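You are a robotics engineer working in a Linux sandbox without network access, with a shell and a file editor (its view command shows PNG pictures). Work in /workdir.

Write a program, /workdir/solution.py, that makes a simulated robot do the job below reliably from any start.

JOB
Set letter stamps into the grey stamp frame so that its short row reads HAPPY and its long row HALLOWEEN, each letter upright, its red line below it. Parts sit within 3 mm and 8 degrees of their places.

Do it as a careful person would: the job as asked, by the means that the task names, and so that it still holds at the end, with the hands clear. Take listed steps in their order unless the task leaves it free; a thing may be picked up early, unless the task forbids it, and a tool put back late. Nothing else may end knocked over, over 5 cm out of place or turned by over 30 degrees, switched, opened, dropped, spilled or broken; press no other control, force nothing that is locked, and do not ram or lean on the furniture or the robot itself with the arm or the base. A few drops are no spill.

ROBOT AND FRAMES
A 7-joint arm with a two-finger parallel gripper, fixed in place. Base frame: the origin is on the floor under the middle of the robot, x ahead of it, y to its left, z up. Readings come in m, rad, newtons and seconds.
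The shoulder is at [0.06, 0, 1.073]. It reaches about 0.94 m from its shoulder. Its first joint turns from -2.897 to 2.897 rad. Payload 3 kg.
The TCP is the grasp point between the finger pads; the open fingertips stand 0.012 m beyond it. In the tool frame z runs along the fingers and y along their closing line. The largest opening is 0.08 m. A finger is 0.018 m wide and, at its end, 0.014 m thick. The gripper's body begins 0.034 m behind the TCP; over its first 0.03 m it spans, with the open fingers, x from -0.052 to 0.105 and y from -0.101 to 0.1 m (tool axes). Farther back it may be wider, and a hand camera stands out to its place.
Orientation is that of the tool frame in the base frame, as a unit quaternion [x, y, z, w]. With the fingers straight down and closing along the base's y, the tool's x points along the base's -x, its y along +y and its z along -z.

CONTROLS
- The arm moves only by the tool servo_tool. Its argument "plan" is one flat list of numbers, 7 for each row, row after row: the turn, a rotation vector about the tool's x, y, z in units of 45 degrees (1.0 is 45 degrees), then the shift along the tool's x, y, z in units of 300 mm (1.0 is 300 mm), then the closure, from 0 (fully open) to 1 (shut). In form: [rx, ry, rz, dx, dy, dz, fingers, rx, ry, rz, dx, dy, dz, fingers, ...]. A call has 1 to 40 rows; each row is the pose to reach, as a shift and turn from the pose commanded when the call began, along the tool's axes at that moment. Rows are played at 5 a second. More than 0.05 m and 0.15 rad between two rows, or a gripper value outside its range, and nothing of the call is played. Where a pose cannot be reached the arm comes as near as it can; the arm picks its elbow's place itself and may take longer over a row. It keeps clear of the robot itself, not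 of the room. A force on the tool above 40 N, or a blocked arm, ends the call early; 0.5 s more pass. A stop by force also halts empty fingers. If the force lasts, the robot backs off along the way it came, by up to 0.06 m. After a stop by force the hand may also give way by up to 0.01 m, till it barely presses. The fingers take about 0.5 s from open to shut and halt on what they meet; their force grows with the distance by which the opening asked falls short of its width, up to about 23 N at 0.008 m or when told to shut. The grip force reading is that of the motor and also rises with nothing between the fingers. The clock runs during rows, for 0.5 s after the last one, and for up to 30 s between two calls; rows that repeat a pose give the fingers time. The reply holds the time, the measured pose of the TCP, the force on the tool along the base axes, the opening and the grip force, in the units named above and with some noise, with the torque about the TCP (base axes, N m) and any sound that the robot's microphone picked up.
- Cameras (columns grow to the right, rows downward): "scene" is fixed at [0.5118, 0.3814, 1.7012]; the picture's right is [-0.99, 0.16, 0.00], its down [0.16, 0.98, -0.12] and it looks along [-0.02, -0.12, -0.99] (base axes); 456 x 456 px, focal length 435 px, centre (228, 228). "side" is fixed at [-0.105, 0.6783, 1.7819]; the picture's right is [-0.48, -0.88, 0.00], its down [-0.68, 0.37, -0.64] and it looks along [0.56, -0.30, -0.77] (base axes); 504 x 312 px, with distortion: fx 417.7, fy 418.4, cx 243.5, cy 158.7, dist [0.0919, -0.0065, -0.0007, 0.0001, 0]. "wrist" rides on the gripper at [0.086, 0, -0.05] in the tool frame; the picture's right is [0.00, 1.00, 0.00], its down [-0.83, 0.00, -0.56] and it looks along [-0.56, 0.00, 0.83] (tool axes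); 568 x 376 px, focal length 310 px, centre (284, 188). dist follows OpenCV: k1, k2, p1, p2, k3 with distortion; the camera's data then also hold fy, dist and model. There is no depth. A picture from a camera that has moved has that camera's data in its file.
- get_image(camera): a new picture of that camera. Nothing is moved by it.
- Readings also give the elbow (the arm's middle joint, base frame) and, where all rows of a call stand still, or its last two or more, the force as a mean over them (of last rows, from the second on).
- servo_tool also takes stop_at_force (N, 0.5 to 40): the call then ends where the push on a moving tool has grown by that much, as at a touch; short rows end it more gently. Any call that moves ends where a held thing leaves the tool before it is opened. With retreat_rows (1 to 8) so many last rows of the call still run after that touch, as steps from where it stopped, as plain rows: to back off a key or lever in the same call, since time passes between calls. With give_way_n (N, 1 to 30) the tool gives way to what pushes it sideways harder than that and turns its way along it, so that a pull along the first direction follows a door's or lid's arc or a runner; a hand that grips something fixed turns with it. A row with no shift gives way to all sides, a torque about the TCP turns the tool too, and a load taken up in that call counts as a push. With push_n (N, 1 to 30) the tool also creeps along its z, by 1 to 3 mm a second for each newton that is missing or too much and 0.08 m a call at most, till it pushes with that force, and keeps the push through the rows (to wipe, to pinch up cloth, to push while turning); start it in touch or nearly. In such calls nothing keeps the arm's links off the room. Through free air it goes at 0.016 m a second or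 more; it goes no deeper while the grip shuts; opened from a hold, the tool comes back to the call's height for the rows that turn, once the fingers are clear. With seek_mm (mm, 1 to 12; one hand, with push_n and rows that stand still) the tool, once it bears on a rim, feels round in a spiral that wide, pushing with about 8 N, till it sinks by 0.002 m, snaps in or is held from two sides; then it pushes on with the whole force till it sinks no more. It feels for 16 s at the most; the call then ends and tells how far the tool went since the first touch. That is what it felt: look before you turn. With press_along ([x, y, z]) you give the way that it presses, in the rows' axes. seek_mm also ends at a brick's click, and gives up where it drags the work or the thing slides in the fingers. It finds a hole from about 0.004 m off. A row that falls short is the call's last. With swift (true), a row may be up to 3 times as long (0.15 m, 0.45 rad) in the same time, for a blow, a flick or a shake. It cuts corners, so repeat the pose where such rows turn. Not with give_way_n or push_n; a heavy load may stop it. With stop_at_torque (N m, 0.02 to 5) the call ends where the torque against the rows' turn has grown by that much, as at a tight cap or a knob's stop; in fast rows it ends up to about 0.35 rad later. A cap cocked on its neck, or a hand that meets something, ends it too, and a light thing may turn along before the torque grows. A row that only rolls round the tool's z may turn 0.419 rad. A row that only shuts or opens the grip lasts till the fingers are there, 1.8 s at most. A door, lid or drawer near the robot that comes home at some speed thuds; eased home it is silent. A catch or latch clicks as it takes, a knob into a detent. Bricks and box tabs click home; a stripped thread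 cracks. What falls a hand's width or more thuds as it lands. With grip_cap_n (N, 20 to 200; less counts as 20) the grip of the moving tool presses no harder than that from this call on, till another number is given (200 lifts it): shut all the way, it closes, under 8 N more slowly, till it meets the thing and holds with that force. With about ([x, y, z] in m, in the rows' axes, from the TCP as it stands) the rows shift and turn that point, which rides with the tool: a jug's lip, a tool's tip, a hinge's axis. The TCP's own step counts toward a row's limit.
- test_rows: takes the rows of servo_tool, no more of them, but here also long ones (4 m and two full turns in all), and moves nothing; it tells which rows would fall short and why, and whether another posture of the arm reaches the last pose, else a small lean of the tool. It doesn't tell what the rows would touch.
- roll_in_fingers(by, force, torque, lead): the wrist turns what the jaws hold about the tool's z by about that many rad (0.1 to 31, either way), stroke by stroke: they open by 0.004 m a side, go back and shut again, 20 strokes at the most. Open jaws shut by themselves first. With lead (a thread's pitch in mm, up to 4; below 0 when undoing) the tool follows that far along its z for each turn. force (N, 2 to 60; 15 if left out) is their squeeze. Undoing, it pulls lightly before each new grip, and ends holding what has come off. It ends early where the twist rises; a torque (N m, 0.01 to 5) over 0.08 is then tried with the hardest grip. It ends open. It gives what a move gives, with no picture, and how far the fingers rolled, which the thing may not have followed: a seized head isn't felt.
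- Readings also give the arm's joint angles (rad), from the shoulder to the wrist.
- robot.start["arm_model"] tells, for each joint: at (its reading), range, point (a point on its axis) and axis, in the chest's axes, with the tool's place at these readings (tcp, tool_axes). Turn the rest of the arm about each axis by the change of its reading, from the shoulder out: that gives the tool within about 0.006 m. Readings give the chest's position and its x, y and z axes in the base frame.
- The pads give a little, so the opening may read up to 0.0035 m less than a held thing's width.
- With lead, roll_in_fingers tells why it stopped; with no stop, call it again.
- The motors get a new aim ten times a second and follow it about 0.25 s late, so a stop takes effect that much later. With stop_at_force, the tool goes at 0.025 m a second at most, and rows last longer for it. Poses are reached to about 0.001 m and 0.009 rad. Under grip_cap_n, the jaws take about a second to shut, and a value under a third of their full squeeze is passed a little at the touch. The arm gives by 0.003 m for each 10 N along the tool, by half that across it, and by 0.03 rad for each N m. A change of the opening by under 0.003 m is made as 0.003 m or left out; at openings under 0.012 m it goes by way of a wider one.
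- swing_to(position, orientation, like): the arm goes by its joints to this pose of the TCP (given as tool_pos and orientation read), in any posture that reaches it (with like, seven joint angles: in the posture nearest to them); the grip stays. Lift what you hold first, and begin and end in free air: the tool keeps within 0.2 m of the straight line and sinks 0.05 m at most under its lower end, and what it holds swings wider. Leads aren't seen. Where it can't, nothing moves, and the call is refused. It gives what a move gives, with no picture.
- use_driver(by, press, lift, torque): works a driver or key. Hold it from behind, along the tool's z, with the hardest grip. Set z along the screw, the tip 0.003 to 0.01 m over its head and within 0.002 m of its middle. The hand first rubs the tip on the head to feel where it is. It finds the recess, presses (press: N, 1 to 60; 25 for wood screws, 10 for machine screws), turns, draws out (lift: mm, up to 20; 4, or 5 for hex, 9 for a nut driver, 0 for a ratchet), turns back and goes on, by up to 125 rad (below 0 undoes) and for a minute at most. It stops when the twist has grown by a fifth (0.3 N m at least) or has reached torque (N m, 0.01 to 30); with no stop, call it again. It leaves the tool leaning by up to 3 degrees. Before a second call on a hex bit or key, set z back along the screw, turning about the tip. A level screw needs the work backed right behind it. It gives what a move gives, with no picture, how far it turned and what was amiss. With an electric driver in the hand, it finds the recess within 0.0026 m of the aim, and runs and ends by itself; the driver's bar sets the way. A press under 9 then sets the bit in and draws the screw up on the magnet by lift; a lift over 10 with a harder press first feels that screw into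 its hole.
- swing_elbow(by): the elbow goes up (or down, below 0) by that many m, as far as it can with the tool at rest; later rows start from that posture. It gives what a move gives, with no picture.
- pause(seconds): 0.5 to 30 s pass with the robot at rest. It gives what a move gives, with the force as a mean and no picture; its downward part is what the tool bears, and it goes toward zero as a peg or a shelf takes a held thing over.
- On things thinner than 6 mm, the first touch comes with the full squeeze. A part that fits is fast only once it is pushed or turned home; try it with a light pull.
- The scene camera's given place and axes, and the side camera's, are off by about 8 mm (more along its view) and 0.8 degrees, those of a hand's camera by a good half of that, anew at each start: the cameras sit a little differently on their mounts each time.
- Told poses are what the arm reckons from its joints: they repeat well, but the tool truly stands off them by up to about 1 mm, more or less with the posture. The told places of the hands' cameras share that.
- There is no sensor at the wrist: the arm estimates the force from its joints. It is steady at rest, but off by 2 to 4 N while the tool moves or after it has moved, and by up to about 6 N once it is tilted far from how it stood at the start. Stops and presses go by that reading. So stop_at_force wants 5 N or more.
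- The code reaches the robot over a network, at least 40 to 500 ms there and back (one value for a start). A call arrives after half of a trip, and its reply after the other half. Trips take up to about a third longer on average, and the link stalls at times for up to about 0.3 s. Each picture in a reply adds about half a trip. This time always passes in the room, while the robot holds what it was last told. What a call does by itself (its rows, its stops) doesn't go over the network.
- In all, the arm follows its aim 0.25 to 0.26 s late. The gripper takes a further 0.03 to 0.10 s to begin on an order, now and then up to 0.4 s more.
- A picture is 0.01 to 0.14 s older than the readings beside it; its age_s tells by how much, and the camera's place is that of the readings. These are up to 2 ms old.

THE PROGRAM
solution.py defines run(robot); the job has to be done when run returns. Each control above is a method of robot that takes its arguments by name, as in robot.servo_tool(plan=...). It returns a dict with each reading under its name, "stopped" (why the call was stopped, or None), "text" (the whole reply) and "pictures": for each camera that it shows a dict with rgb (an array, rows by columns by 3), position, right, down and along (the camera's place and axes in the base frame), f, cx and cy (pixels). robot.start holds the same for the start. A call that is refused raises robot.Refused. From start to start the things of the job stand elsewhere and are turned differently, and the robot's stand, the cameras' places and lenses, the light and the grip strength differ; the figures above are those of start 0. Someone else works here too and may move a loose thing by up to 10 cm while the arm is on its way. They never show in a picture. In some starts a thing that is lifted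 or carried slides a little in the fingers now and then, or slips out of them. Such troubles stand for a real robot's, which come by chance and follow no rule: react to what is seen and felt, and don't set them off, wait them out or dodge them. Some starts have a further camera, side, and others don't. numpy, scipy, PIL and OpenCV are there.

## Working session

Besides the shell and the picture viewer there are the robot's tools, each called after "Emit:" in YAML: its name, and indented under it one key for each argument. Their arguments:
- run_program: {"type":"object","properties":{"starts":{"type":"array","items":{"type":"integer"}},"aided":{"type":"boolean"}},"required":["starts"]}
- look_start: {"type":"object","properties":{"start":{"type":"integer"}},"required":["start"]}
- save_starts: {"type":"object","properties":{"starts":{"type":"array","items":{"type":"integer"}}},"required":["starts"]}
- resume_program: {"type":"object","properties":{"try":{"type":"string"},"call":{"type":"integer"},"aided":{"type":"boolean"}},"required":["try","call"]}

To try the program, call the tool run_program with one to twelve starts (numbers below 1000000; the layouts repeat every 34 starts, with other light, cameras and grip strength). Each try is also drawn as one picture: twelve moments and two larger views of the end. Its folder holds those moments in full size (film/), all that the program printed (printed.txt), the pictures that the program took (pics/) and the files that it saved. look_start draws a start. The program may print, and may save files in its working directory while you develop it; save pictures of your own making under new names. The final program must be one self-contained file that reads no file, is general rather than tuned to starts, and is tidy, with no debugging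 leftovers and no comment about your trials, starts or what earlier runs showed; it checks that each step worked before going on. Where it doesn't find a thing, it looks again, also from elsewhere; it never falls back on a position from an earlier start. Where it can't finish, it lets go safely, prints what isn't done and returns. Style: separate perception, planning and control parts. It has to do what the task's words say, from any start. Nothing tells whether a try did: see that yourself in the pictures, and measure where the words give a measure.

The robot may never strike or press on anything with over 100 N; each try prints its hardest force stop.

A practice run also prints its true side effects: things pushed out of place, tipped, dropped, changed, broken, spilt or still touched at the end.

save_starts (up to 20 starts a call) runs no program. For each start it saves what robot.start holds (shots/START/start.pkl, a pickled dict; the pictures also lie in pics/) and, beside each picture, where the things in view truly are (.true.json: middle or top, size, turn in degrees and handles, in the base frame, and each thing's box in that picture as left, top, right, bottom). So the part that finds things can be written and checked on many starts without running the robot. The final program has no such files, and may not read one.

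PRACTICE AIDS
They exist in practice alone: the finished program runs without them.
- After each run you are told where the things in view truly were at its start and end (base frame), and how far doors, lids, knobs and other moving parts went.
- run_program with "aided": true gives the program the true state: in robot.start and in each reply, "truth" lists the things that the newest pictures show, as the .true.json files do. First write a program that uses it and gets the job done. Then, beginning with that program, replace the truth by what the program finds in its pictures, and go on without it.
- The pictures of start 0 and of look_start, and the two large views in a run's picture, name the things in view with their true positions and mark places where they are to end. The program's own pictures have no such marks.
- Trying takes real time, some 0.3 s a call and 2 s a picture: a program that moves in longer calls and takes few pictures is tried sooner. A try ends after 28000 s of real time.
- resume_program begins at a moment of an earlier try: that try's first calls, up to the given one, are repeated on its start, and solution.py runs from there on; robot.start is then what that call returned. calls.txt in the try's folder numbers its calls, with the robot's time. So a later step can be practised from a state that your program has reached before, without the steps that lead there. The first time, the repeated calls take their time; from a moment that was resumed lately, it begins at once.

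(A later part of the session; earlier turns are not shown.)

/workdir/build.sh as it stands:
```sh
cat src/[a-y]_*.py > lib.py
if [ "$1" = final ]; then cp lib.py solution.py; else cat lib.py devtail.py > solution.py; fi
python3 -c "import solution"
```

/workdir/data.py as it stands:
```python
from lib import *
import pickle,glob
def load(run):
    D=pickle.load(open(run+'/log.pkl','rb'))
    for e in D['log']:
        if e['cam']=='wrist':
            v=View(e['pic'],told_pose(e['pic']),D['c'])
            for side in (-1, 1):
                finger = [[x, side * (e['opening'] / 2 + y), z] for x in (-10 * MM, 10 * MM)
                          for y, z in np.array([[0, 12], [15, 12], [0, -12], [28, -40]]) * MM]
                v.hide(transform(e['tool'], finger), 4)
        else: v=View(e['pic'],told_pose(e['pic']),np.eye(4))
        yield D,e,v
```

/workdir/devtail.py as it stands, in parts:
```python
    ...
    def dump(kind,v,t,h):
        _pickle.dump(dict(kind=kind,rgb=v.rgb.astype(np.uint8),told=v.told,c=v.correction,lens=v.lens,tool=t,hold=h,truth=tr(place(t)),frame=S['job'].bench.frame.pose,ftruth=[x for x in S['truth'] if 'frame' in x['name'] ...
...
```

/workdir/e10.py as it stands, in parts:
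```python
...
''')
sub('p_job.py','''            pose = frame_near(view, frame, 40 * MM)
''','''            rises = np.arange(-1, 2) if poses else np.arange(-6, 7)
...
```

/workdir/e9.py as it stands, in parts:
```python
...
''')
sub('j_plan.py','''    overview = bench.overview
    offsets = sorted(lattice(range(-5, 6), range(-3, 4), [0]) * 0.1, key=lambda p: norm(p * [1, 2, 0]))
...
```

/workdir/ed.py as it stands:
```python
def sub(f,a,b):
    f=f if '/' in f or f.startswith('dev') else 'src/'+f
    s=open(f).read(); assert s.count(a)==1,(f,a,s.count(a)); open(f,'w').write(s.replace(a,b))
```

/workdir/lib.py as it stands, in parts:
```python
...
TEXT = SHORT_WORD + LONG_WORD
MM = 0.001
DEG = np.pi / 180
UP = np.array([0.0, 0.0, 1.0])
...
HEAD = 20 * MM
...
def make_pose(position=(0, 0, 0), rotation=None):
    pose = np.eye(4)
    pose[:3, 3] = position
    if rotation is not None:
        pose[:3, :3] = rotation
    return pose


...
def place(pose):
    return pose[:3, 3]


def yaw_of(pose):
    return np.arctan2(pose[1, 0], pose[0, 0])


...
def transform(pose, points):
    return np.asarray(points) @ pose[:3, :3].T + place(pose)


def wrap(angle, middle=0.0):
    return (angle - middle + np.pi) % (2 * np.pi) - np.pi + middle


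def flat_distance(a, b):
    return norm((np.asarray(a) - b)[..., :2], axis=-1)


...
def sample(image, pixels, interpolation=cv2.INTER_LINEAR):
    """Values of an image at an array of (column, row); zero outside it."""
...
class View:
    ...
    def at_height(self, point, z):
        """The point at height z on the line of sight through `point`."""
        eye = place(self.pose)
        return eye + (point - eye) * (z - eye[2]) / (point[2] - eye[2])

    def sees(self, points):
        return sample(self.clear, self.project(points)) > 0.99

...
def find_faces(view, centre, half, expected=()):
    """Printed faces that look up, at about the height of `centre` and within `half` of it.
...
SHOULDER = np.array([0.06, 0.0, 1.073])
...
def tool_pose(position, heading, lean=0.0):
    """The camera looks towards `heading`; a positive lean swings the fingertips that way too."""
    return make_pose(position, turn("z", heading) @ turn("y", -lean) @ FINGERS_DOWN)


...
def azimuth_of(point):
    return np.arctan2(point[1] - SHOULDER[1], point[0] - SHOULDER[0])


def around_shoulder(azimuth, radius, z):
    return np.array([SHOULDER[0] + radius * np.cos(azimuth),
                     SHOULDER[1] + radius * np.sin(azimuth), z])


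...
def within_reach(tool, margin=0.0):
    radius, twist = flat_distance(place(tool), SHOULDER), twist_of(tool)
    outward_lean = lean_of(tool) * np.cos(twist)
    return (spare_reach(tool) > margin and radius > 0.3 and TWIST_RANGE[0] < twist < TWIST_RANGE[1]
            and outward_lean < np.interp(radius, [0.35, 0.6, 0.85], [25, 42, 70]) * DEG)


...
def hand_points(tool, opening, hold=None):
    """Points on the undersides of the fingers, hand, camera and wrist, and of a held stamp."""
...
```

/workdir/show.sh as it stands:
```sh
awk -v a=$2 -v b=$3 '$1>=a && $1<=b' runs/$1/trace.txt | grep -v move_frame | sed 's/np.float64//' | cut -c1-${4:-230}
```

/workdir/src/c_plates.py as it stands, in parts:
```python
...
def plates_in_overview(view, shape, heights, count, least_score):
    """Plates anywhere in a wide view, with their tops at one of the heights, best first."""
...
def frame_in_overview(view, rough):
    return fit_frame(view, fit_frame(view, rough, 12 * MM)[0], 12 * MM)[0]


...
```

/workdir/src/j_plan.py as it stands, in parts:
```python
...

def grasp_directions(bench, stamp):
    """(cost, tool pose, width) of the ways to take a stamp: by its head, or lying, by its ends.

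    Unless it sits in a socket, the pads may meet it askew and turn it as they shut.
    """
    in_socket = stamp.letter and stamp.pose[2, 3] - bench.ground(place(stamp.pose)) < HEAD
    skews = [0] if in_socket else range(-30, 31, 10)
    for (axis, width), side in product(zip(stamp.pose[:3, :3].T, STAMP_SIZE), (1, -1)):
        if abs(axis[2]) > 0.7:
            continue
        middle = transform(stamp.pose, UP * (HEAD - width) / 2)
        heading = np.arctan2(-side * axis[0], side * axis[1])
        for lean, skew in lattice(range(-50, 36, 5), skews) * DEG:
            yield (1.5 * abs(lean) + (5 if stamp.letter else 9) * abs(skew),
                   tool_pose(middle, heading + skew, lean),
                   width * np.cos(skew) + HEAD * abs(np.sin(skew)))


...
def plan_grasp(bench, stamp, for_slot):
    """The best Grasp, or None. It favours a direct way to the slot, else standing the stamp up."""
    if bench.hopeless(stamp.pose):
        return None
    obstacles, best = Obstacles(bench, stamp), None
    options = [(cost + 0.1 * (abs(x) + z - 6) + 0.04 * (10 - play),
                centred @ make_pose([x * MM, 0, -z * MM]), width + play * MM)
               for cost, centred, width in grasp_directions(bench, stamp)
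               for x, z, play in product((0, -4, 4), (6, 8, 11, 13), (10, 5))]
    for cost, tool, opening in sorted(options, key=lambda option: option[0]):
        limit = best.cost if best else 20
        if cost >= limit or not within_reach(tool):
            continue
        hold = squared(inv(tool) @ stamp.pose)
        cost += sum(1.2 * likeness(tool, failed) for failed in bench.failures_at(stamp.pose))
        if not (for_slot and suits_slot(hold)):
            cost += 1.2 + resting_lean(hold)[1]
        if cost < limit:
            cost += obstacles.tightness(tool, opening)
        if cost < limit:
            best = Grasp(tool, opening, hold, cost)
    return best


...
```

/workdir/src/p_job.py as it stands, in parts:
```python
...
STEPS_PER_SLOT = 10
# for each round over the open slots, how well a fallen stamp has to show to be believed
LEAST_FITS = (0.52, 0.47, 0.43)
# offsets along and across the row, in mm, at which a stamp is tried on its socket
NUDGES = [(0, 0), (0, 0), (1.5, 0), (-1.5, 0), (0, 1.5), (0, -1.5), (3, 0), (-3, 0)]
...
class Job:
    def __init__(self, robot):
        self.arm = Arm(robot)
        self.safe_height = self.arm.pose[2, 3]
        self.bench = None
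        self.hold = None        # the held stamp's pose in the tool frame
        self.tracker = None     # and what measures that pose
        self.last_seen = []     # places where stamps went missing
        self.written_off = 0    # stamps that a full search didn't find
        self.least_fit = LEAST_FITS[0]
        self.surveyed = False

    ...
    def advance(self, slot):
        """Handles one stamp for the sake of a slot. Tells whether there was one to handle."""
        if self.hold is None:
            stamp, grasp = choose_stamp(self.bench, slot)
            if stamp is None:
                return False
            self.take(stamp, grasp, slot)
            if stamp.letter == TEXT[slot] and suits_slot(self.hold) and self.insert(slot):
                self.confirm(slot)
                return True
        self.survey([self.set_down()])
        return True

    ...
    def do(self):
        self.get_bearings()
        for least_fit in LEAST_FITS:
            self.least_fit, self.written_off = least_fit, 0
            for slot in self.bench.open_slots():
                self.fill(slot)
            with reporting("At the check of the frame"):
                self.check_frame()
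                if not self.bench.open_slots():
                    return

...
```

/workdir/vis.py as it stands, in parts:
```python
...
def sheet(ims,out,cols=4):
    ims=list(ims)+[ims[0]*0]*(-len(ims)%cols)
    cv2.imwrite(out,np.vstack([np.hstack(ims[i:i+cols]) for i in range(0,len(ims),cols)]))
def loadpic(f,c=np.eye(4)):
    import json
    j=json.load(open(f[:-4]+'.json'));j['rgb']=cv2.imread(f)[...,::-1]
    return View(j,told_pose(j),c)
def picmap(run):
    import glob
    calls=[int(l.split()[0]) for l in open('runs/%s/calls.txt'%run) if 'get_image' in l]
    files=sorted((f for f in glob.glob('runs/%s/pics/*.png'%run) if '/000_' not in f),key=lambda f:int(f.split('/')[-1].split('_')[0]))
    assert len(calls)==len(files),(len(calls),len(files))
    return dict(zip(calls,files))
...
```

```bash
cd /workdir && sh show.sh 014_start29 97 135 250; sed -n '/^10[9] /,/^12[3-6] /p' runs/014_start29/joints.txt | cut -c1-150; cat src/e_stamps.py
```

```text
97 170s   confirm -> [('P', [-0.3, 0.2, -0.4, 0.0, 0.0, -6.3])]
97 170s take slot 4 Y r0.878 tw175 ln-40 z0.7741 sp12 op37 cost 5.57 [-0.0, 0.0, 13.0] p-40.0
102 178s PRINT At letter 5 (Y): the Y is not where it stood.
109 187s   examine -> ([396.3, 820.2, 774.2], 'AABEEHHLLNOPPRSTWY', 0, [])
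109 187s take slot 4 Y r0.878 tw175 ln-40 z0.7741 sp12 op37 cost 5.57 [0.0, 0.0, 13.0] p-40.0
115 197s   lower -> ('-0.2', False, [0.5, 1.6, 0.8], 'foot off', [-0.8, 0.3])
117 198s   __init__ -> ('[0.9, 0.0, 13.3] p-39.7', '[1.4, 1.0, 13.5] p-39.7', '')
117 198s   take -> ('open', 0.0256, '[1.4, 1.0, 13.5] p-39.7', [396.2, 820.0, 765.0], (-57.3), [('y', [0.396, 0.82, 0.758], -56.0, 0)])
120 202s   measure -> (['[0.0, 0.0, 0.0] 0.19', '[-1.0, 1.2, 0.0] 0.13', '[-0.3, 0.9, 0.8] 0.12'], '[0.4, 1.0, 14.8] p-39.7', 'SLID', [([-2.9, -0.1, 19.7], 0)], '')
121 207s   lower -> ('0.7', False, [-0.6, 0.7, 2.2], 'foot off', [0.2, -0.2])
122 209s   set_down -> r0.619 tw180 ln-40 z0.7735 sp255
125 213s   survey -> ('AABEEHHLLNOPPRSTWY', 0)
125 213s take slot 4 Y r0.631 tw85 ln-0 z0.7702 sp166 op30 cost 0.00 [0.0, 0.0, 6.0] p-0.0
133 226s   lower -> ('0.3', False, [-1.3, -0.3, 2.3], 'foot off', [-0.4, -0.2])
135 228s   __init__ -> ('[0.4, 0.0, 6.2] p-0.0', '[0.1, 0.8, 5.7] p-0.0', '')
135 228s   take -> ('open', 0.0195, '[0.1, 0.8, 5.7] p-0.0', [396.9, 533.5, 764.7], (-37.0), [('y', [0.396, 0.534, 0.758], -38.0, 0)])
# ======================================================================================
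# Perception: stamps by their edges, fallen over or in the hand
# ======================================================================================

# by how many degrees the shank of a fallen stamp may point upward
FLAT_TILTS, LEANING_TILTS = (0, 90), (-75, -60, -45, -30, -15, 20, 40, 60)
STAMP_EDGES = np.array([
    [*(centre + (half - EDGE_ROUNDING) * np.insert(signs, axis, fraction)), *np.eye(3)[axis]]
    for (centre, half), axis in product(STAMP_BOXES, range(3))
    for signs in product((-1.0, 1.0), repeat=2)
    for fraction in np.linspace(-0.7, 0.7, round(half[axis] / (2.2 * MM)))])


def visible_edges(view, pose):
    """Points and directions along those edges of a stamp that it doesn't hide itself."""
    points, directions = np.hsplit(STAMP_EDGES, 2)
    sight = transform(inv(pose), place(view.pose)) - points
    sight /= norm(sight, axis=1, keepdims=True)
    rays = points + sight * np.array([0.5, 2, 4, 7, 11, 16, 22])[:, None, None] * MM
    gaps = [box_distance(rays - centre, half) for centre, half in STAMP_BOXES]
    free = np.min(gaps, axis=(0, 1)) > -EDGE_ROUNDING
    return points[free], directions[free]


def search_stamp(views, trials, step):
    """Of trials (rotation, positions `step` apart), the pose whose edges the views show best."""
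    middle = make_pose(trials[0][1].mean(axis=0))
    scores = np.zeros((len(trials), len(trials[0][1])))
    for view in views:
        sigma = max(0.4 * step / MM * view.resolution(middle).max(), 0.5)
        edges = blurred(view.edge_field * view.clear[..., None], sigma)
        to_camera = view.lens @ inv(view.pose)[:3]
        for (rotation, positions), score in zip(trials, scores):
            points, directions = visible_edges(view, make_pose(place(middle), rotation))
            points, directions = points @ rotation.T, directions @ rotation.T
            x, y = view.edge_pixels(place(middle) + points, directions)[1].T
            rays = (transform(to_camera, positions).astype(np.float32)[:, None]
                    + (points @ to_camera[:, :3].T).astype(np.float32))
            found = sample(edges, rays[..., :2] / rays[..., 2:]).reshape(len(positions), -1)
            score += found @ np.column_stack([x * x - y * y, 2 * x * y]).ravel() / len(points)
    trial, position = np.unravel_index(scores.argmax(), scores.shape)
    return make_pose(trials[trial][1][position], trials[trial][0])


def fit_stamp(views, pose, axes, slack):
    """Refines a stamp's pose, with this slack along and about the axes. Gives it and its fit."""
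    def moved(x):
        pivot = make_pose(place(pose), axes)
        return pivot @ small_motion(x) @ inv(pivot) @ pose

    def residuals(x):
        errors = np.concatenate([match.errors(moved(change + x)) for match in matches])
        return np.r_[softened(errors, reach / 4), (change + x) / slack]
    change = np.zeros(6)
    for reach in (4, 3, 2.5):
        matches = [EdgeMatch(view, moved(change), *visible_edges(view, moved(change)), reach)
                   for view in views]
        change = change + solve(residuals, 6)
    agreeing = sum(match.agreeing(moved(change), 1.0).sum() for match in matches)
    visible = sum(match.visible.sum() for match in matches)
    return moved(change), agreeing / max(visible, 30 * len(views))


def find_fallen(views, centre, half, support, tilts):
    """The likeliest pose of a stamp that rests there at about one of the tilts, and its fit."""
    spots = centre * [1, 1, 0] + lattice(*[np.arange(-half, half, 2 * MM)] * 2, [0])
    grid = Grid(make_pose(centre), half + 2 * HEAD, MM)
    relief, trials = support(grid.points).astype(np.float32), []
    body = np.vstack([middle + size * lattice(*[(-1, 0, 1)] * 3) for middle, size in STAMP_BOXES])
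    for tilt in tilts:
        for yaw in range(0, 360 if tilt < 90 else 90, 10):
            rotation = turn("z", yaw * DEG) @ turn("y", (90 + tilt) * DEG)
            points = body @ rotation.T
            under = sample(relief, grid.pixel(spots)[:, None] + points[:, :2] / grid.cell,
                           cv2.INTER_NEAREST)
            heights = (under - points[:, 2]).max(axis=1)
            trials.append((rotation, spots + heights[:, None] * UP))
    pose = search_stamp(views, trials, 2 * MM)
    positions = place(pose) + lattice(range(-3, 4), range(-3, 4), range(-4, 5)) * MM
    trials = [(turn("z", yaw) @ pose[:3, :3] @ turn("y", tilt), positions)
              for yaw, tilt in lattice((-4, 0, 4), range(-12, 13, 6)) * DEG]
    pose, fit = fit_stamp(views, search_stamp(views, trials, MM), np.eye(3),
                          np.array([3, 3, 3, 40, 40, 100]) * 1e-3)
    flat = aligned(pose, 2)
    return (flat if norm(flat[:3, :3] - pose[:3, :3]) < 0.2 else pose), fit


def surface_points(view, pose):
    """The points of a stamp, in its own frame, that the pixels of a view show."""
    corners = view.project(transform(pose, STAMP_CORNERS))
    (left, top), (right, bottom) = corners.min(axis=0) - 2, corners.max(axis=0) + 2
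    pixels = lattice(np.arange(left, right), np.arange(top, bottom), [1])
    pixels = pixels[sample(cv2.erode(view.clear, disc(1)), pixels[:, :2]) > 0.99]
    camera = inv(pose) @ view.pose
    rays = pixels @ (camera[:3, :3] @ inv(view.lens)).T
    depths = np.full(len(rays), np.inf)
    for centre, half in STAMP_BOXES:
        walls = [(centre + side * (half + 0.3 * MM) - place(camera)) / rays for side in (-1, 1)]
        enter, leave = np.min(walls, axis=0).max(axis=1), np.max(walls, axis=0).min(axis=1)
        depths = np.where(enter < leave, np.minimum(depths, enter), depths)
    hits = np.isfinite(depths)
    return place(camera) + rays[hits] * depths[hits, None]


class HoldTracker:
    """Follows a stamp in the fingers by its looks at the moment when they shut on it."""

    def __init__(self, view, tool, expected):
        slack = np.array([0.3, 0.6, 0.3, 1, 2, 2]) * 1e-3
        pose = fit_stamp([view], tool @ expected, tool[:3, :3], slack)[0]
        self.first_hold = inv(tool) @ pose
        self.points = surface_points(view, pose)
        self.pixels, self.edge_field = view.project(transform(pose, self.points)), view.edge_field

    def slid(self, slide):
        """The hold after a slide along the tool's x and z and a turn between the pads."""
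        return make_pose(place(self.first_hold) + [slide[0], 0, slide[1]],
                         turn("y", slide[2]) @ self.first_hold[:3, :3])

    def best_slide(self, view, tool, slides, sigma, every):
        """Of the slides, the one that explains the view best, and its mismatch."""
        known = sample(blurred(self.edge_field, sigma), self.pixels[::every])
        poses = view.lens @ (inv(view.pose) @ tool)[:3] @ np.array(list(map(self.slid, slides)))
        rays = self.points[::every] @ poses[..., :3].transpose(0, 2, 1) + poses[:, None, :, 3]
        found = sample(blurred(view.edge_field, sigma), rays[..., :2] / rays[..., 2:])
        matches = np.tensordot(found, known) / (norm(found, axis=(1, 2)) * norm(known) + 1e-9)
        return slides[matches.argmax()], 1 - matches.max()

    def measure(self, view, tool):
        """The stamp's pose in the tool frame, by the simplest slide that explains the view."""
        unit = np.array([MM, MM, 4 * DEG])
        still = self.best_slide(view, tool, np.zeros((1, 3)), 0.6, 1)
        downward = np.outer(np.arange(-4, 14, 0.1), [-tool[2, 0], -tool[2, 2], 0]) * unit
        sunk = self.best_slide(view, tool, downward, 0.6, 1)
        anyhow = lattice(range(-8, 9), range(-4, 14), range(-9, 10)) * unit
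        free = self.best_slide(view, tool, anyhow, 2.0, 11)
        for step in (0.6, 0.3, 0.15, 0.08):
            nearby = lattice(*[range(-2, 3)] * 3) * unit * step
            free = self.best_slide(view, tool, free[0] + nearby, 0.6, 1)
        return next(self.slid(slide) for slide, mismatch in (still, sunk, free)
                    if mismatch < free[1] + 0.08)
```

```bash
cd /workdir && cat > t22.py <<'E'
from lib import *
for off in (0,15,25,35,45):
  out=[]
  for z in (6,8,11,13):
    best=0
    for r in np.arange(.8,1.0,.002):
        for lean in range(-50,0,5):
          for x in (0,):
            t=tool_pose(around_shoulder(0,r,.765),(180+off*-1)*DEG,lean*DEG)@make_pose([x*MM,0,-z*MM])
            if within_reach(t) and hand_points(t,.03)[:,2].min()>.7418: best=(round(float(r),3),lean)
    out.append(best)
  print(off,out)
import json,glob
rs=[]
for s in range(34):
    T={}
    for f in glob.glob('shots/%d/pics/*.true.json'%s):
        j=json.load(open(f)); j=j if isinstance(j,list) else j.get('things',j)
        for t in j: T[tuple(t['centre'])]=t
    for t in T.values():
        if 'letter' in t['name'] and t['name'][7].upper() in TEXT:
            r=flat_distance(t['centre'],SHOULDER)
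            if r>.83: rs.append((round(float(r),3),s,t['name'][7],round(float((t['yaw']-azimuth_of(t['centre'])/DEG+45)%90-45)),t['centre'][2]))
print(sorted(rs)[::-1])
E
python3 t22.py
```

```text
0 [(0.896, -50), (0.898, -50), (0.9, -45), (0.902, -45)]
15 [(0.896, -50), (0.898, -50), (0.9, -50), (0.902, -50)]
25 [(0.892, -50), (0.894, -50), (0.898, -50), (0.898, -50)]
35 [(0.886, -50), (0.888, -50), (0.89, -50), (0.892, -50)]
45 [(0.874, -50), (0.876, -50), (0.878, -50), (0.878, -50)]
[(0.89, 18, 'e', 0, 0.757), (0.886, 29, 'y', -35, 0.757), (0.882, 7, 'a', -7, 0.757), (0.878, 19, 'l', 15, 0.757), (0.878, 10, 'h', -16, 0.757), (0.872, 21, 'a', -25, 0.757), (0.87, 3, 'h', -14, 0.757), (0.865, 4, 'a', 24, 0.757), (0.863, 26, 'a', -5, 0.757), (0.861, 4, 'e', -30, 0.757), (0.857, 27, 'p', 28, 0.757), (0.855, 21, 'a', -45, 0.757), (0.852, 29, 'e', 13, 0.757), (0.846, 32, 'l', 43, 0.757), (0.84, 2, 'a', -17, 0.757), (0.837, 32, 'h', 23, 0.757), (0.835, 0, 'a', 8, 0.757), (0.834, 29, 'a', 8, 0.757), (0.833, 11, 'a', 41, 0.757), (0.832, 10, 'h', 6, 0.757), (0.83, 25, 'e', 26, 0.757), (0.83, 2, 'h', -31, 0.757)]
```

```bash
cd /workdir && cat > e11.py <<'E'
from ed import sub
sub('j_plan.py','''    """(cost, tool pose, width) of the ways to take a stamp: by its head, or lying, by its ends.

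    Unless it sits in a socket, the pads may meet it askew and turn it as they shut.
    """''','''    """(cost, tool pose, opening) of the ways to take a stamp: by its head, or lying, by its ends.

    Unless it sits in a socket, the pads may meet it askew and turn it as they shut. That wants a
    deep grasp, since the mere fingertips would squeeze it out.
    """''')
sub('j_plan.py','def grasp_directions(bench, stamp):','def grasp_options(bench, stamp):')
sub('j_plan.py','''            yield (1.5 * abs(lean) + (5 if stamp.letter else 9) * abs(skew),
                   tool_pose(middle, heading + skew, lean),
                   width * np.cos(skew) + HEAD * abs(np.sin(skew)))
''','''            centred = tool_pose(middle, heading + skew, lean)
            span = width * np.cos(skew) + HEAD * abs(np.sin(skew))
            cost = 1.5 * abs(lean) + (5 if stamp.letter else 9) * abs(skew)
            for x, z, play in product((0, -4, 4), (6, 8, 11, 13), (10, 5)):
                shallow = (abs(x) + z - 6) * (0.1 + 2 * skew ** 2)
                yield (cost + shallow + 0.04 * (10 - play),
                       centred @ make_pose([x * MM, 0, -z * MM]), span + play * MM)
''')
sub('j_plan.py','''    options = [(cost + 0.1 * (abs(x) + z - 6) + 0.04 * (10 - play),
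                centred @ make_pose([x * MM, 0, -z * MM]), width + play * MM)
               for cost, centred, width in grasp_directions(bench, stamp)
               for x, z, play in product((0, -4, 4), (6, 8, 11, 13), (10, 5))]
    for cost, tool, opening in sorted(options, key=lambda option: option[0]):
''','''    for cost, tool, opening in sorted(grasp_options(bench, stamp), key=lambda option: option[0]):
''')
sub('p_job.py','''# for each round over the open slots, how well a fallen stamp has to show to be believed
LEAST_FITS = (0.52, 0.47, 0.43)
''','''# For each round over the open slots: how well a fallen stamp has to show to be believed, and the
# highest cost of a grasp. Awkward grasps thus wait till the table is emptier.
ROUNDS = [(0.52, 4), (0.52, np.inf), (0.47, np.inf), (0.43, np.inf)]
''')
sub('p_job.py','self.least_fit = LEAST_FITS[0]','self.least_fit, self.most_cost = ROUNDS[0]')
sub('p_job.py','''        for least_fit in LEAST_FITS:
            self.least_fit, self.written_off = least_fit, 0
''','''        for least_fit, most_cost in ROUNDS:
            self.least_fit, self.most_cost, self.written_off = least_fit, most_cost, 0
''')
sub('p_job.py','            if stamp is None:\n','            if stamp is None or grasp.cost > self.most_cost:\n')
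E
python3 e11.py && sh build.sh && cat summ.py
```

```text
import sys,glob,re
for d in sorted(glob.glob('runs/%s_start*'%sys.argv[1]),key=lambda d:int(d.split('start')[1])):
    L=open(d+'/trace.txt').read().split('\n')
    low=[l for l in L if 'lower ->' in l]
    rim=sum(1 for l in low if 11<float(l.split("'")[1])<19)
    print('==',d,'takes',sum('take slot' in l for l in L),'rim',rim,'setdown',sum('set_down ->' in l for l in L),'examine',sum('examine ->' in l for l in L),'slid',sum('SLID' in l for l in L),L[-2].split('}')[-1],L[-2].split(' times')[0])
    k=[l for l in L if re.search('REPLY|MISS|REFUSED|TEST|find_frame |Traceback|Error',l) and 'held thing left' not in l]
    for l in k[:4]: print('   ',l[:200])
```

Emit:
save_starts:
  starts: [500,501,502,503,504,505,506,507,508,509,510,511,512,513,514,515,516,517,518,519]

```text
shots/500: start.pkl, pics/000_scene.true.json, pics/000_wrist.true.json, pics/000_side.true.json
shots/501: start.pkl, pics/000_scene.true.json, pics/000_wrist.true.json, pics/000_side.true.json
shots/502: start.pkl, pics/000_scene.true.json, pics/000_wrist.true.json, pics/000_side.true.json
shots/503: start.pkl, pics/000_scene.true.json, pics/000_wrist.true.json, pics/000_side.true.json
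shots/504: start.pkl, pics/000_scene.true.json, pics/000_wrist.true.json, pics/000_side.true.json
shots/505: start.pkl, pics/000_scene.true.json, pics/000_wrist.true.json, pics/000_side.true.json
shots/506: start.pkl, pics/000_scene.true.json, pics/000_wrist.true.json, pics/000_side.true.json
shots/507: start.pkl, pics/000_scene.true.json, pics/000_wrist.true.json, pics/000_side.true.json
shots/508: start.pkl, pics/000_scene.true.json, pics/000_wrist.true.json, pics/000_side.true.json
shots/509: start.pkl, pics/000_scene.true.json, pics/000_wrist.true.json, pics/000_side.true.json
shots/510: start.pkl, pics/000_scene.true.json, pics/000_wrist.true.json, pics/000_side.true.json
shots/511: start.pkl, pics/000_scene.true.json, pics/000_wrist.true.json, pics/000_side.true.json
shots/512: start.pkl, pics/000_scene.true.json, pics/000_wrist.true.json, pics/000_side.true.json
shots/513: start.pkl, pics/000_scene.true.json, pics/000_wrist.true.json, pics/000_side.true.json
shots/514: start.pkl, pics/000_scene.true.json, pics/000_wrist.true.json, pics/000_side.true.json
shots/515: start.pkl, pics/000_scene.true.json, pics/000_wrist.true.json, pics/000_side.true.json
shots/516: start.pkl, pics/000_scene.true.json, pics/000_wrist.true.json, pics/000_side.true.json
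shots/517: start.pkl, pics/000_scene.true.json, pics/000_wrist.true.json, pics/000_side.true.json
shots/518: start.pkl, pics/000_scene.true.json, pics/000_wrist.true.json, pics/000_side.true.json
shots/519: start.pkl, pics/000_scene.true.json, pics/000_wrist.true.json, pics/000_side.true.json
```

Emit:
run_program:
  starts: [123,131,165]

```text
start 123: the program ran to its end; ended at 463 s after 274 calls; force stops 0; side effects: none; picture: runs/024_start123/film.png
truly, at the start (base frame, m): stamp frame middle [0.621, 0.444, 0.748], turned -45.0 degrees; letter h stamp middle [0.41, 0.401, 0.757], turned 78.0 degrees; letter a stamp middle [0.555, 0.697, 0.757], turned -170.0 degrees; letter p stamp middle [0.543, 0.332, 0.757], turned 159.0 degrees; letter p stamp middle [0.769, 0.187, 0.764], turned -45.0 degrees; letter y stamp middle [0.475, 0.362, 0.757], turned -53.0 degrees; letter h stamp middle [0.643, 0.553, 0.757], turned 16.0 degrees; letter a stamp middle [0.901, 0.232, 0.757], turned 170.0 degrees; letter l stamp middle [0.44, 0.335, 0.757], turned -180.0 degrees; letter l stamp middle [0.803, 0.22, 0.764], turned -45.0 degrees; letter o stamp middle [0.43, 0.593, 0.764], turned -45.0 degrees; letter w stamp middle [0.542, 0.246, 0.757], turned -10.0 degrees; letter e stamp middle [0.485, 0.44, 0.757], turned 32.0 degrees; letter e stamp middle [0.629, 0.242, 0.757], turned -173.0 degrees; letter n stamp middle [0.769, 0.253, 0.764], turned 135.0 degrees; letter t stamp middle [0.397, 0.559, 0.764], turned -45.0 degrees
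truly, at the end (base frame, m): stamp frame middle [0.621, 0.444, 0.748], turned -45.0 degrees; letter h stamp middle [0.53, 0.506, 0.758], turned -45.0 degrees; letter a stamp middle [0.622, 0.483, 0.758], turned -45.0 degrees; letter p stamp middle [0.641, 0.464, 0.758], turned -45.0 degrees; letter p stamp middle [0.66, 0.445, 0.758], turned -45.0 degrees; letter y stamp middle [0.679, 0.426, 0.758], turned -46.0 degrees; letter h stamp middle [0.602, 0.502, 0.758], turned -45.0 degrees; letter a stamp middle [0.55, 0.487, 0.758], turned -45.0 degrees; letter l stamp middle [0.569, 0.468, 0.758], turned -45.0 degrees; letter l stamp middle [0.588, 0.449, 0.758], turned -45.0 degrees; letter o stamp middle [0.607, 0.43, 0.758], turned -45.0 degrees; letter w stamp middle [0.626, 0.41, 0.758], turned -45.0 degrees; letter e stamp middle [0.645, 0.392, 0.758], turned -45.0 degrees; letter e stamp middle [0.664, 0.373, 0.758], turned -45.0 degrees; letter n stamp middle [0.683, 0.354, 0.758], turned -44.0 degrees; letter s stamp middle [0.736, 0.22, 0.764], turned -45.0 degrees
[274] Done: the frame reads HAPPY / HALLOWEEN.

start 131: the program ran to its end; ended at 510 s after 281 calls; force stops 0; side effects: none; picture: runs/024_start131/film.png
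truly, at the start (base frame, m): stamp frame middle [0.522, 0.559, 0.748], turned -54.0 degrees; letter h stamp middle [0.169, 0.646, 0.757], turned -89.0 degrees; letter a stamp middle [0.392, 0.765, 0.757], turned -105.0 degrees; letter p stamp middle [0.485, 0.435, 0.757], turned 57.0 degrees; letter p stamp middle [0.663, 0.293, 0.764], turned -45.0 degrees; letter y stamp middle [0.396, 0.82, 0.757], turned -57.0 degrees; letter h stamp middle [0.327, 0.559, 0.757], turned 54.0 degrees; letter a stamp middle [0.611, 0.185, 0.757], turned -141.0 degrees; letter l stamp middle [0.296, 0.473, 0.757], turned -108.0 degrees; letter l stamp middle [0.697, 0.326, 0.764], turned -45.0 degrees; letter o stamp middle [0.296, 0.697, 0.764], turned -50.0 degrees; letter w stamp middle [0.475, 0.35, 0.757], turned 95.0 degrees; letter e stamp middle [0.209, 0.576, 0.757], turned -48.0 degrees; letter e stamp middle [0.742, 0.51, 0.757], turned 50.0 degrees; letter n stamp middle [0.663, 0.359, 0.764], turned 135.0 degrees; letter t stamp middle [0.26, 0.666, 0.764], turned -50.0 degrees
truly, at the end (base frame, m): stamp frame middle [0.522, 0.559, 0.748], turned -54.0 degrees; letter h stamp middle [0.513, 0.619, 0.758], turned -54.0 degrees; letter a stamp middle [0.458, 0.613, 0.758], turned -54.0 degrees; letter p stamp middle [0.545, 0.576, 0.758], turned -54.0 degrees; letter p stamp middle [0.561, 0.554, 0.758], turned -54.0 degrees; letter y stamp middle [0.577, 0.533, 0.758], turned -54.0 degrees; letter h stamp middle [0.442, 0.634, 0.758], turned -54.0 degrees; letter a stamp middle [0.529, 0.598, 0.758], turned -54.0 degrees; letter l stamp middle [0.474, 0.591, 0.758], turned -53.0 degrees; letter l stamp middle [0.49, 0.569, 0.758], turned -53.0 degrees;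 letter o stamp middle [0.506, 0.548, 0.758], turned -54.0 degrees; letter w stamp middle [0.522, 0.526, 0.758], turned -54.0 degrees; letter e stamp middle [0.538, 0.504, 0.758], turned -54.0 degrees; letter e stamp middle [0.554, 0.482, 0.758], turned -54.0 degrees; letter n stamp middle [0.57, 0.46, 0.758], turned -54.0 degrees; letter s stamp middle [0.63, 0.326, 0.764], turned -45.0 degrees
[281] Done: the frame reads HAPPY / HALLOWEEN.

start 165: the program ran to its end; ended at 534 s after 301 calls; force stops 0; side effects: none; picture: runs/024_start165/film.png
truly, at the start (base frame, m): stamp frame middle [0.522, 0.559, 0.748], turned -54.0 degrees; letter h stamp middle [0.169, 0.646, 0.757], turned -89.0 degrees; letter a stamp middle [0.392, 0.765, 0.757], turned -105.0 degrees; letter p stamp middle [0.485, 0.435, 0.757], turned 57.0 degrees; letter p stamp middle [0.663, 0.293, 0.764], turned -45.0 degrees; letter y stamp middle [0.396, 0.82, 0.757], turned -57.0 degrees; letter h stamp middle [0.327, 0.559, 0.757], turned 54.0 degrees; letter a stamp middle [0.611, 0.185, 0.757], turned -141.0 degrees; letter l stamp middle [0.296, 0.473, 0.757], turned -108.0 degrees; letter l stamp middle [0.697, 0.326, 0.764], turned -45.0 degrees; letter o stamp middle [0.296, 0.697, 0.764], turned -50.0 degrees; letter w stamp middle [0.475, 0.35, 0.757], turned 95.0 degrees; letter e stamp middle [0.209, 0.576, 0.757], turned -48.0 degrees; letter e stamp middle [0.742, 0.51, 0.757], turned 50.0 degrees; letter n stamp middle [0.663, 0.359, 0.764], turned 135.0 degrees; letter s stamp middle [0.63, 0.326, 0.764], turned -45.0 degrees
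truly, at the end (base frame, m): stamp frame middle [0.522, 0.559, 0.748], turned -54.0 degrees; letter h stamp middle [0.442, 0.634, 0.758], turned -54.0 degrees; letter a stamp middle [0.458, 0.612, 0.758], turned -53.0 degrees; letter p stamp middle [0.545, 0.576, 0.758], turned -54.0 degrees; letter p stamp middle [0.561, 0.554, 0.758], turned -54.0 degrees; letter y stamp middle [0.577, 0.532, 0.758], turned -54.0 degrees; letter h stamp middle [0.513, 0.619, 0.758], turned -54.0 degrees; letter a stamp middle [0.529, 0.598, 0.758], turned -54.0 degrees; letter l stamp middle [0.474, 0.59, 0.758], turned -54.0 degrees; letter l stamp middle [0.49, 0.569, 0.758], turned -54.0 degrees; letter o stamp middle [0.506, 0.547, 0.758], turned -54.0 degrees; letter w stamp middle [0.522, 0.526, 0.758], turned -54.0 degrees; letter e stamp middle [0.538, 0.504, 0.758], turned -54.0 degrees; letter e stamp middle [0.554, 0.482, 0.758], turned -54.0 degrees; letter n stamp middle [0.57, 0.46, 0.758], turned -54.0 degrees; letter s stamp middle [0.63, 0.326, 0.764], turned -45.0 degrees
[105] At letter 1 (H) of HALLOWEEN: the H is not where it stood.
[257] At letter 5 (Y) of HAPPY: the Y is not where it stood.
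[301] Done: the frame reads HAPPY / HALLOWEEN.
```

```bash
cd /workdir && python3 summ.py 024; grep -h -A4 "take slot 4" runs/024_start1[36][15]/trace.txt | cut -c1-200; sh show.sh 024_start165 98 125 200;  cat > t23.py <<'E'
from vis import *
import json,sys
for d in sorted(glob.glob('shots/*'),key=lambda d:int(d[6:])):
    if int(d[6:])<int(sys.argv[1]): continue
    v=loadpic(d+'/pics/000_scene.png')
    j=json.load(open(d+'/pics/000_scene.true.json')); j=j if isinstance(j,list) else j.get('things',j)
    t=[t for t in j if 'frame' in t['name']]
    f=plates_in_overview(v,FRAME,np.arange(.6,.95,.08),3,.6)
    if not f or not t: print(d,'none',bool(t)); continue
    fr=frame_in_overview(v,f[0].pose)
    print(d[6:],((place(fr)-t[0]['centre']-UP*.008)/MM).round().tolist(),round(wrap(yaw_of(fr)-t[0]['yaw']*DEG)/DEG),end=' | ')
E
python3 t23.py 0
```

```text
== runs/024_start123 takes 16 rim 0 setdown 2 examine 0 slid 0  cpu 48 real 364 274 463s
== runs/024_start131 takes 16 rim 1 setdown 2 examine 0 slid 0  cpu 46 real 389 281 510s
== runs/024_start165 takes 18 rim 0 setdown 2 examine 1 slid 2  cpu 55 real 409 301 534s
244 444s take slot 4 Y r0.882 tw175 ln-40 z0.7699 sp6 op37 cost 5.26 [0.0, 0.0, 6.0] p-40.0
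250 457s   lower -> ('0.1', False, [1.1, -0.3, 1.0], 'foot off', [0.0, -0.4])
252 458s   __init__ -> ('[0.0, 0.0, 6.0] p-40.1', '[-0.2, 0.5, 6.1] p-40.1', '')
252 458s   take -> ('open', 0.026, '[-0.2, 0.5, 6.1] p-40.1', [396.3, 819.4, 765.8], np.float64(-57.2), [])
255 462s   measure -> (['[0.0, 0.0, 0.0] 0.08', '[-0.2, 0.2, 0.0] 0.07', '[-1.2, 0.4, -2.2] 0.07'], '[-0.2, 0.5, 6.1] p-40.1', '', [], '')
--
260 473s take slot 4 Y r0.629 tw62 ln-0 z0.7713 sp168 op30 cost 0.00 [0.0, 0.0, 6.0] p-0.0
266 485s   lower -> ('0.3', False, [0.2, -0.5, 0.2], 'foot off', [-0.1, -0.1])
268 486s   __init__ -> ('[0.3, 0.0, 6.3] p-0.1', '[0.6, 0.3, 6.7] p-0.1', '')
268 486s   take -> ('open', 0.0194, '[0.6, 0.3, 6.7] p-0.1', [394.2, 533.2, 767.0], np.float64(-60.0), [])
270 489s   measure -> (['[0.0, 0.0, 0.0] 0.15', '[-0.0, 0.0, 0.0] 0.15', '[-0.1, 0.1, 0.0] 0.15'], '[0.6, 0.3, 6.7] p-0.1', '', [], '')
--
252 451s take slot 4 Y r0.883 tw175 ln-40 z0.7701 sp6 op37 cost 5.10 [0.0, 0.0, 6.0] p-40.0
257 460s PRINT At letter 5 (Y) of HAPPY: the Y is not where it stood.
264 469s   examine -> ([396.5, 819.9, 775.5], 'AABEEHHLLNOPPRSTWY', 0, [])
264 469s take slot 4 Y r0.883 tw175 ln-35 z0.7704 sp1 op37 cost 7.37 [-0.0, 0.0, 6.0] p-35.0
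270 481s   lower -> ('0.1', False, [0.1, -1.9, 1.5], 'foot off', [0.4, 0.6])
272 483s   __init__ -> ('[-0.3, 0.0, 5.8] p-35.0', '[-0.4, 0.0, 5.5] p-35.0', '')
272 483s   take -> ('open', 0.0194, '[-0.4, 0.0, 5.5] p-35.0', [396.5, 819.7, 765.9], np.float64(-57.4), [])
275 487s   measure -> (['[0.0, 0.0, 0.0] 0.12', '[-0.2, 0.2, 0.0] 0.11', '[0.0, 0.2, 0.0] 0.11'], '[-0.4, 0.0, 5.5] p-35.0', '', [], '')
--
280 498s take slot 4 Y r0.639 tw89 ln-0 z0.7715 sp159 op30 cost 0.00 [0.0, 0.0, 6.0] p-0.0
286 508s   lower -> ('0.1', False, [0.5, -2.1, 0.8], 'foot off', [-0.1, 0.0])
288 510s   __init__ -> ('[-0.1, 0.0, 6.3] p0.2', '[-0.0, -0.0, 6.1] p0.3', '')
288 510s   take -> ('open', 0.0194, '[-0.0, -0.0, 6.1] p0.3', [400.5, 540.1, 765.8], np.float64(-33.7), [])
290 513s   measure -> (['[0.0, 0.0, 0.0] 0.15', '[0.0, 0.0, 0.0] 0.15', '[-0.3, 0.2, -0.3] 0.15'], '[-0.0, -0.0, 6.1] p0.3', '', [], '')
98 182s   insert -> True
100 184s   confirm -> [('P', [0.2, -0.0, 0.2, 0.0, 0.0, -11.2])]
100 184s take slot 5 H r0.655 tw10 ln-0 z0.7715 sp142 op30 cost 0.00 [0.0, 0.0, 6.0] p-0.0
105 191s PRINT At letter 1 (H) of HALLOWEEN: the H is not where it stood.
105 191s take slot 5 H r0.643 tw15 ln-0 z0.7715 sp155 op30 cost 0.08 [0.0, 0.0, 6.0] p-0.0
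111 199s   lower -> ('0.2', False, [-1.2, -2.7, 0.8], 'foot off', [0.0, 0.3])
113 201s   __init__ -> ('[-0.0, 0.0, 6.3] p0.0', '[0.1, -0.0, 5.9] p-0.1', '')
113 201s   take -> ('open', 0.0194, '[0.1, -0.0, 5.9] p-0.1', [222.5, 620.9, 765.8], (-89.5), [])
115 204s   measure -> (['[0.0, 0.0, 0.0] 0.22', '[0.0, 0.0, 0.0] 0.22', '[-0.5, 0.4, 0.6] 0.21'], '[0.1, -0.0, 5.9] p-0.1', '', [], '')
116 210s   lower -> ('2.3', False, [-1.0, -2.4, 4.9], 'foot off', [-0.1, -0.1])
117 211s   insert -> True
119 212s   confirm -> [('H', [-0.5, 0.3, 0.0, 0.0, 0.0, -11.5])]
119 212s take slot 6 A r0.832 tw8 ln15 z0.7713 sp12 op30 cost 0.39 [0.0, 0.0, 6.0] p15.0
124 224s   lower -> ('-0.0', False, [-1.4, -1.2, 0.8], 'foot off', [0.0, 0.5])
0 [3.0, 5.0, 7.0] 0 | 1 [5.0, 8.0, -8.0] 0 | 2 [-7.0, -10.0, -2.0] 1 | 3 [-9.0, 0.0, 4.0] 0 | 4 [4.0, -15.0, -5.0] 0 | 5 [15.0, 2.0, 5.0] 0 | 6 [3.0, 5.0, -8.0] 0 | 7 [12.0, -13.0, -1.0] 0 | 8 [-9.0, 15.0, -0.0] 0 | 9 [1.0, -0.0, 4.0] 0 | 10 [9.0, 8.0, -7.0] 0 | 11 [-5.0, 10.0, -2.0] 1 | 12 [1.0, 9.0, -9.0] 0 | 13 [19.0, 1.0, -11.0] -1 | 14 [-17.0, 5.0, -0.0] 1 | 15 [18.0, 1.0, -5.0] 1 | 16 [11.0, -15.0, -13.0] 0 | 17 [8.0, 6.0, -14.0] 1 | 18 [1.0, -7.0, 3.0] 0 | 19 [-12.0, 7.0, 11.0] 1 | 20 [-14.0, -5.0, 1.0] 0 | 21 [1.0, 14.0, 6.0] -1 | 22 [1.0, 8.0, 9.0] -1 | 23 [13.0, -8.0, -4.0] 0 | 24 [1.0, -9.0, -1.0] 0 | 25 [-6.0, 4.0, -16.0] 0 | 26 [21.0, -1.0, -12.0] -1 | 27 [5.0, 14.0, -4.0] -1 | 28 [12.0, -17.0, 7.0] 0 | 29 [10.0, -14.0, -6.0] 0 | 30 [-4.0, 7.0, 5.0] 0 | 31 [-6.0, -2.0, 16.0] 1 | 32 [-5.0, 3.0, -9.0] -1 | 33 [-15.0, -1.0, -0.0] 0 | 500 [-11.0, -6.0, -1.0] 0 | 501 [-18.0, -2.0, -10.0] 0 | 502 [8.0, 7.0, 5.0] 0 | 503 [-6.0, 5.0, 3.0] 0 | 504 [18.0, -10.0, -16.0] -1 | 505 [-8.0, 13.0, 6.0] -1 | 506 [2.0, -8.0, -7.0] 0 | 507 [14.0, 8.0, -10.0] -1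 | 508 [-4.0, 12.0, -2.0] 0 | 509 [10.0, 29.0, 7.0] -1 | 510 [-15.0, 14.0, -6.0] 0 | 511 [1.0, -16.0, -6.0] 1 | 512 [8.0, -7.0, 8.0] 1 | 513 [15.0, 10.0, -7.0] 0 | 514 [3.0, -0.0, -4.0] 0 | 515 [-5.0, 0.0, -10.0] -1 | 516 [-1.0, 12.0, -9.0] 0 | 517 [-4.0, 5.0, -4.0] 0 | 518 [20.0, 7.0, 16.0] 0 | 519 [0.0, -5.0, 8.0] 0 | 
```

```bash
cd /workdir && cat src/d_letters.py | sed -n '28,152p'; python3 - <<'E'
from vis import *
m=picmap('024_start165')
sheet([cv2.imread(m[k]) for k in (255,257)],'v/a.png',2)
E
```

```text
    "W": [[-34, -42, -47, 76, -26, 76, -19, 2, -11, 76, 9, 76, 17, 2, 23, 76, 44, 76, 32, -42,
           6, -42, -1, 14, -8, -42]],
    "Y": [[-12, -42, -12, -1, -30, 76, -10, 76, -2, 38, 6, 76, 27, 76, 9, -1, 9, -42]],
}
RED_LINE = [[-60, -74, -60, -62, 60, -62, 60, -74]]
LETTERS = "".join(GLYPHS)
FACE_HALF = 8.5 * MM
FACE_CELL = 0.5 * MM


@lru_cache
def printed_faces():
    """Darkness and redness of each letter's face."""
    size = Grid(np.eye(4), FACE_HALF, FACE_CELL).size

    def filled(outlines):
        fine = np.zeros(np.multiply(size, 5), np.float32)
        cv2.fillPoly(fine, [np.reshape(line, (-1, 2)) + len(fine) // 2 for line in outlines], 1)
        return cv2.resize(fine, size, interpolation=cv2.INTER_AREA)
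    line = filled(RED_LINE)
    return np.array([np.dstack([0.8 * ink + 0.66 * line, 0.04 * ink + 0.48 * line])
                     for ink in map(filled, GLYPHS.values())])


def unit_patterns(patches):
    """Two-channel patches as unit vectors, free of an even or evenly sloping light."""
    size = patches.shape[-2]
    basis = np.vstack([np.ones(size * size), np.indices((size, size)).reshape(2, -1) - size // 2])
    basis /= norm(basis, axis=1, keepdims=True)
    flat = patches.reshape(len(patches), -1, 2)
    flat = (flat - basis.T @ (basis @ flat)).reshape(len(patches), -1)
    return flat / (norm(flat, axis=1, keepdims=True) + 1e-6)


def face_templates(resolution):
    sigma = 0.6 * MM / FACE_CELL / np.maximum(resolution, 0.3)
    return ndimage.gaussian_filter(printed_faces(), (0, sigma[1], sigma[0], 0), mode="constant")


def face_colours(view, faces, step=1):
    points = Grid(np.eye(4), FACE_HALF, FACE_CELL).points[step - 1::step, step - 1::step]
    pixels = view.project(np.array([transform(face, points) for face in faces]))
    return np.maximum(sample(view.rgb, pixels, cv2.INTER_CUBIC), 0) + 1


def darkness_and_redness(rgb):
    rgb = rgb / rgb.mean(axis=(1, 2), keepdims=True)
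    return np.stack([-rgb[..., 1], 1.5 * (rgb[..., 0] - rgb[..., 1])], axis=-1)


@dataclass
class Face:
    pose: np.ndarray    # middle of the face, at the height that its apparent size tells
    letter: str
    score: float        # correlation with that letter
    margin: float       # how much worse the next best letter fits, as a ratio of squared errors
    resolution: float


def read_face(view, pose):
    """Aligns a roughly placed face with the letter that fits it best, whatever blur and gamma."""
    def moved(x):
        sight = place(view.pose) - place(pose)
        return shifted(pose @ level_pose([x[0] * MM, x[1] * MM, 0], x[2] / 6), sight * x[3] / 12)
    templates = unit_patterns(face_templates(view.resolution(pose)))
    for probe in (0.6, 0.4, 0.25, 0.25, 0.25):
        steps = np.vstack([np.zeros(4), probe * np.eye(4), -probe * np.eye(4)])
        rgb = face_colours(view, [moved(step) for step in steps])
        rgb = np.concatenate([rgb, [rgb[0] ** 1.5, blurred(rgb[0], 0.8)]])
        patterns = unit_patterns(darkness_and_redness(rgb))
        slopes = np.vstack([(patterns[1:5] - patterns[5:9]) / (2 * probe),
                            patterns[9:] - patterns[0]]).T
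        gaps = (templates - patterns[0]).T
        changes = np.linalg.solve(slopes.T @ slopes + 5e-4 * np.eye(6), slopes.T @ gaps)
        errors = ((gaps - slopes @ changes) ** 2).sum(axis=0)
        best, second = np.argsort(errors)[:2]
        pose = moved(np.clip(changes[:, best], -2 * probe, 2 * probe))
    return Face(pose, LETTERS[best], 1 - errors[best] / 2, errors[second] / errors[best],
                view.resolution(pose).min())


def rough_face(view, spot):
    """The pose of a face round a dark spot, turned by its red line; None if there is none."""
    resolution = view.resolution(make_pose(spot))
    if resolution.min() < 0.6:
        return None

    def best_of(guesses, templates):
        stress_line = [1, 3]
        patterns = unit_patterns(darkness_and_redness(face_colours(view, guesses, 2)) * stress_line)
        scores = (patterns @ unit_patterns(templates[:, 1::2, 1::2] * stress_line).T).max(axis=1)
        return guesses[scores.argmax()], scores.max()
    pose, score = best_of([level_pose(spot, yaw) @ make_pose([0, y * MM, 0])
                           for yaw in np.arange(0, 360, 15) * DEG for y in range(-5, 4)],
                          face_templates(np.array([0.7, 0.7])).mean(axis=0, keepdims=True))
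    if score < 0.45:
        return None
    pose, score = best_of([pose @ level_pose([x * MM / 2, y * MM / 2, 0], yaw * 6 * DEG)
                           for x, y, yaw in product(range(-3, 4), range(-1, 2), range(-2, 3))],
                          face_templates(np.minimum(resolution, 1.2)))
    return pose if score > 0.6 else None


def find_faces(view, centre, half, expected=()):
    """Printed faces that look up, at about the height of `centre` and within `half` of it.

    They are looked for at dark spots and at the expected places.
    """
    grid = Grid(make_pose(centre), half, MM)
    green = view.rectify(view.log[..., 1], grid)
    darkness = blurred(cv2.morphologyEx(green, cv2.MORPH_BLACKHAT, disc(6)), 2.5)
    darkness *= cv2.erode(view.rectify(view.clear, grid), disc(6))
    faces = []
    for spot in [grid.point(*peak) for peak in peaks(darkness, 0.1, 7, 80)] + list(expected):
        if any(norm(view.at_height(place(f.pose), spot[2]) - spot) < 0.6 * HEAD for f in faces):
            continue
        pose = rough_face(view, spot)
        if pose is not None:
            face = read_face(view, pose)
            corners = transform(face.pose, np.array(list(product((-7, 7), (-8, 8), [0]))) * MM)
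            if face.score > 0.93 and view.sees(corners).all():
                faces.append(face)
    return faces
```

View /workdir/v/a.png

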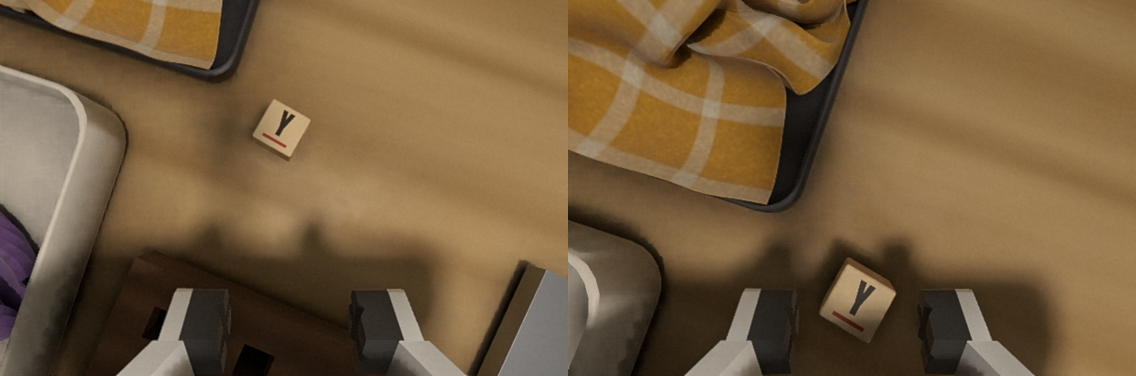

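```bash
cd /workdir && cat > t24.py <<'E'
from vis import *
import lib,random
rf=lib.read_face; rec=[]
def rf2(v,p):
    f=rf(v,p)
    corners = transform(f.pose, np.array(list(product((-7, 7), (-8, 8), [0]))) * MM)
    if v.sees(corners).all() and f.resolution>.85: rec.append((CUR,p,f))
    return f
lib.read_face=rf2
random.seed(1)
jobs=[(picmap('024_start165')[257],'runs/024_start165/corr.npy')]
for d in glob.glob('runs/019*')+glob.glob('runs/024*')+glob.glob('runs/016*'):
    fs=glob.glob(d+'/pics/*wrist.png')
    jobs+=[(f,d+'/corr.npy') for f in random.sample(fs,min(len(fs),22))]
for CUR in jobs:
    v=loadpic(CUR[0],np.load(CUR[1]))
    c=v.at_height(transform(v.pose,UP),.78)
    find_faces(v,c,.12)
pickle.dump(rec,open('t24.pkl','wb'))
print(rec[0][2].letter,rec[0][2].score,[(r[2].letter,round(r[2].score,3)) for r in rec if r[0]==jobs[0]])
print(np.histogram([r[2].score for r in rec],[0,.6,.7,.75,.8,.85,.88,.9,.92,.93,.95,.97,.98,1]))
E
time python3 t24.py
```

```text
P 0.6871751841206921 [('P', np.float64(0.687)), ('N', np.float64(0.646)), ('N', np.float64(0.68)), ('Y', np.float64(0.928)), ('L', np.float64(0.653)), ('W', np.float64(0.657))]
(array([  9, 118, 324, 391, 103,  12,   4,   4,   3,   7,  47, 132, 759]), array([0.  , 0.6 , 0.7 , 0.75, 0.8 , 0.85, 0.88, 0.9 , 0.92, 0.93, 0.95,
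       0.97, 0.98, 1.  ]))
real	3m0.724s
user	5m57.405s
sys	0m0.316s
```

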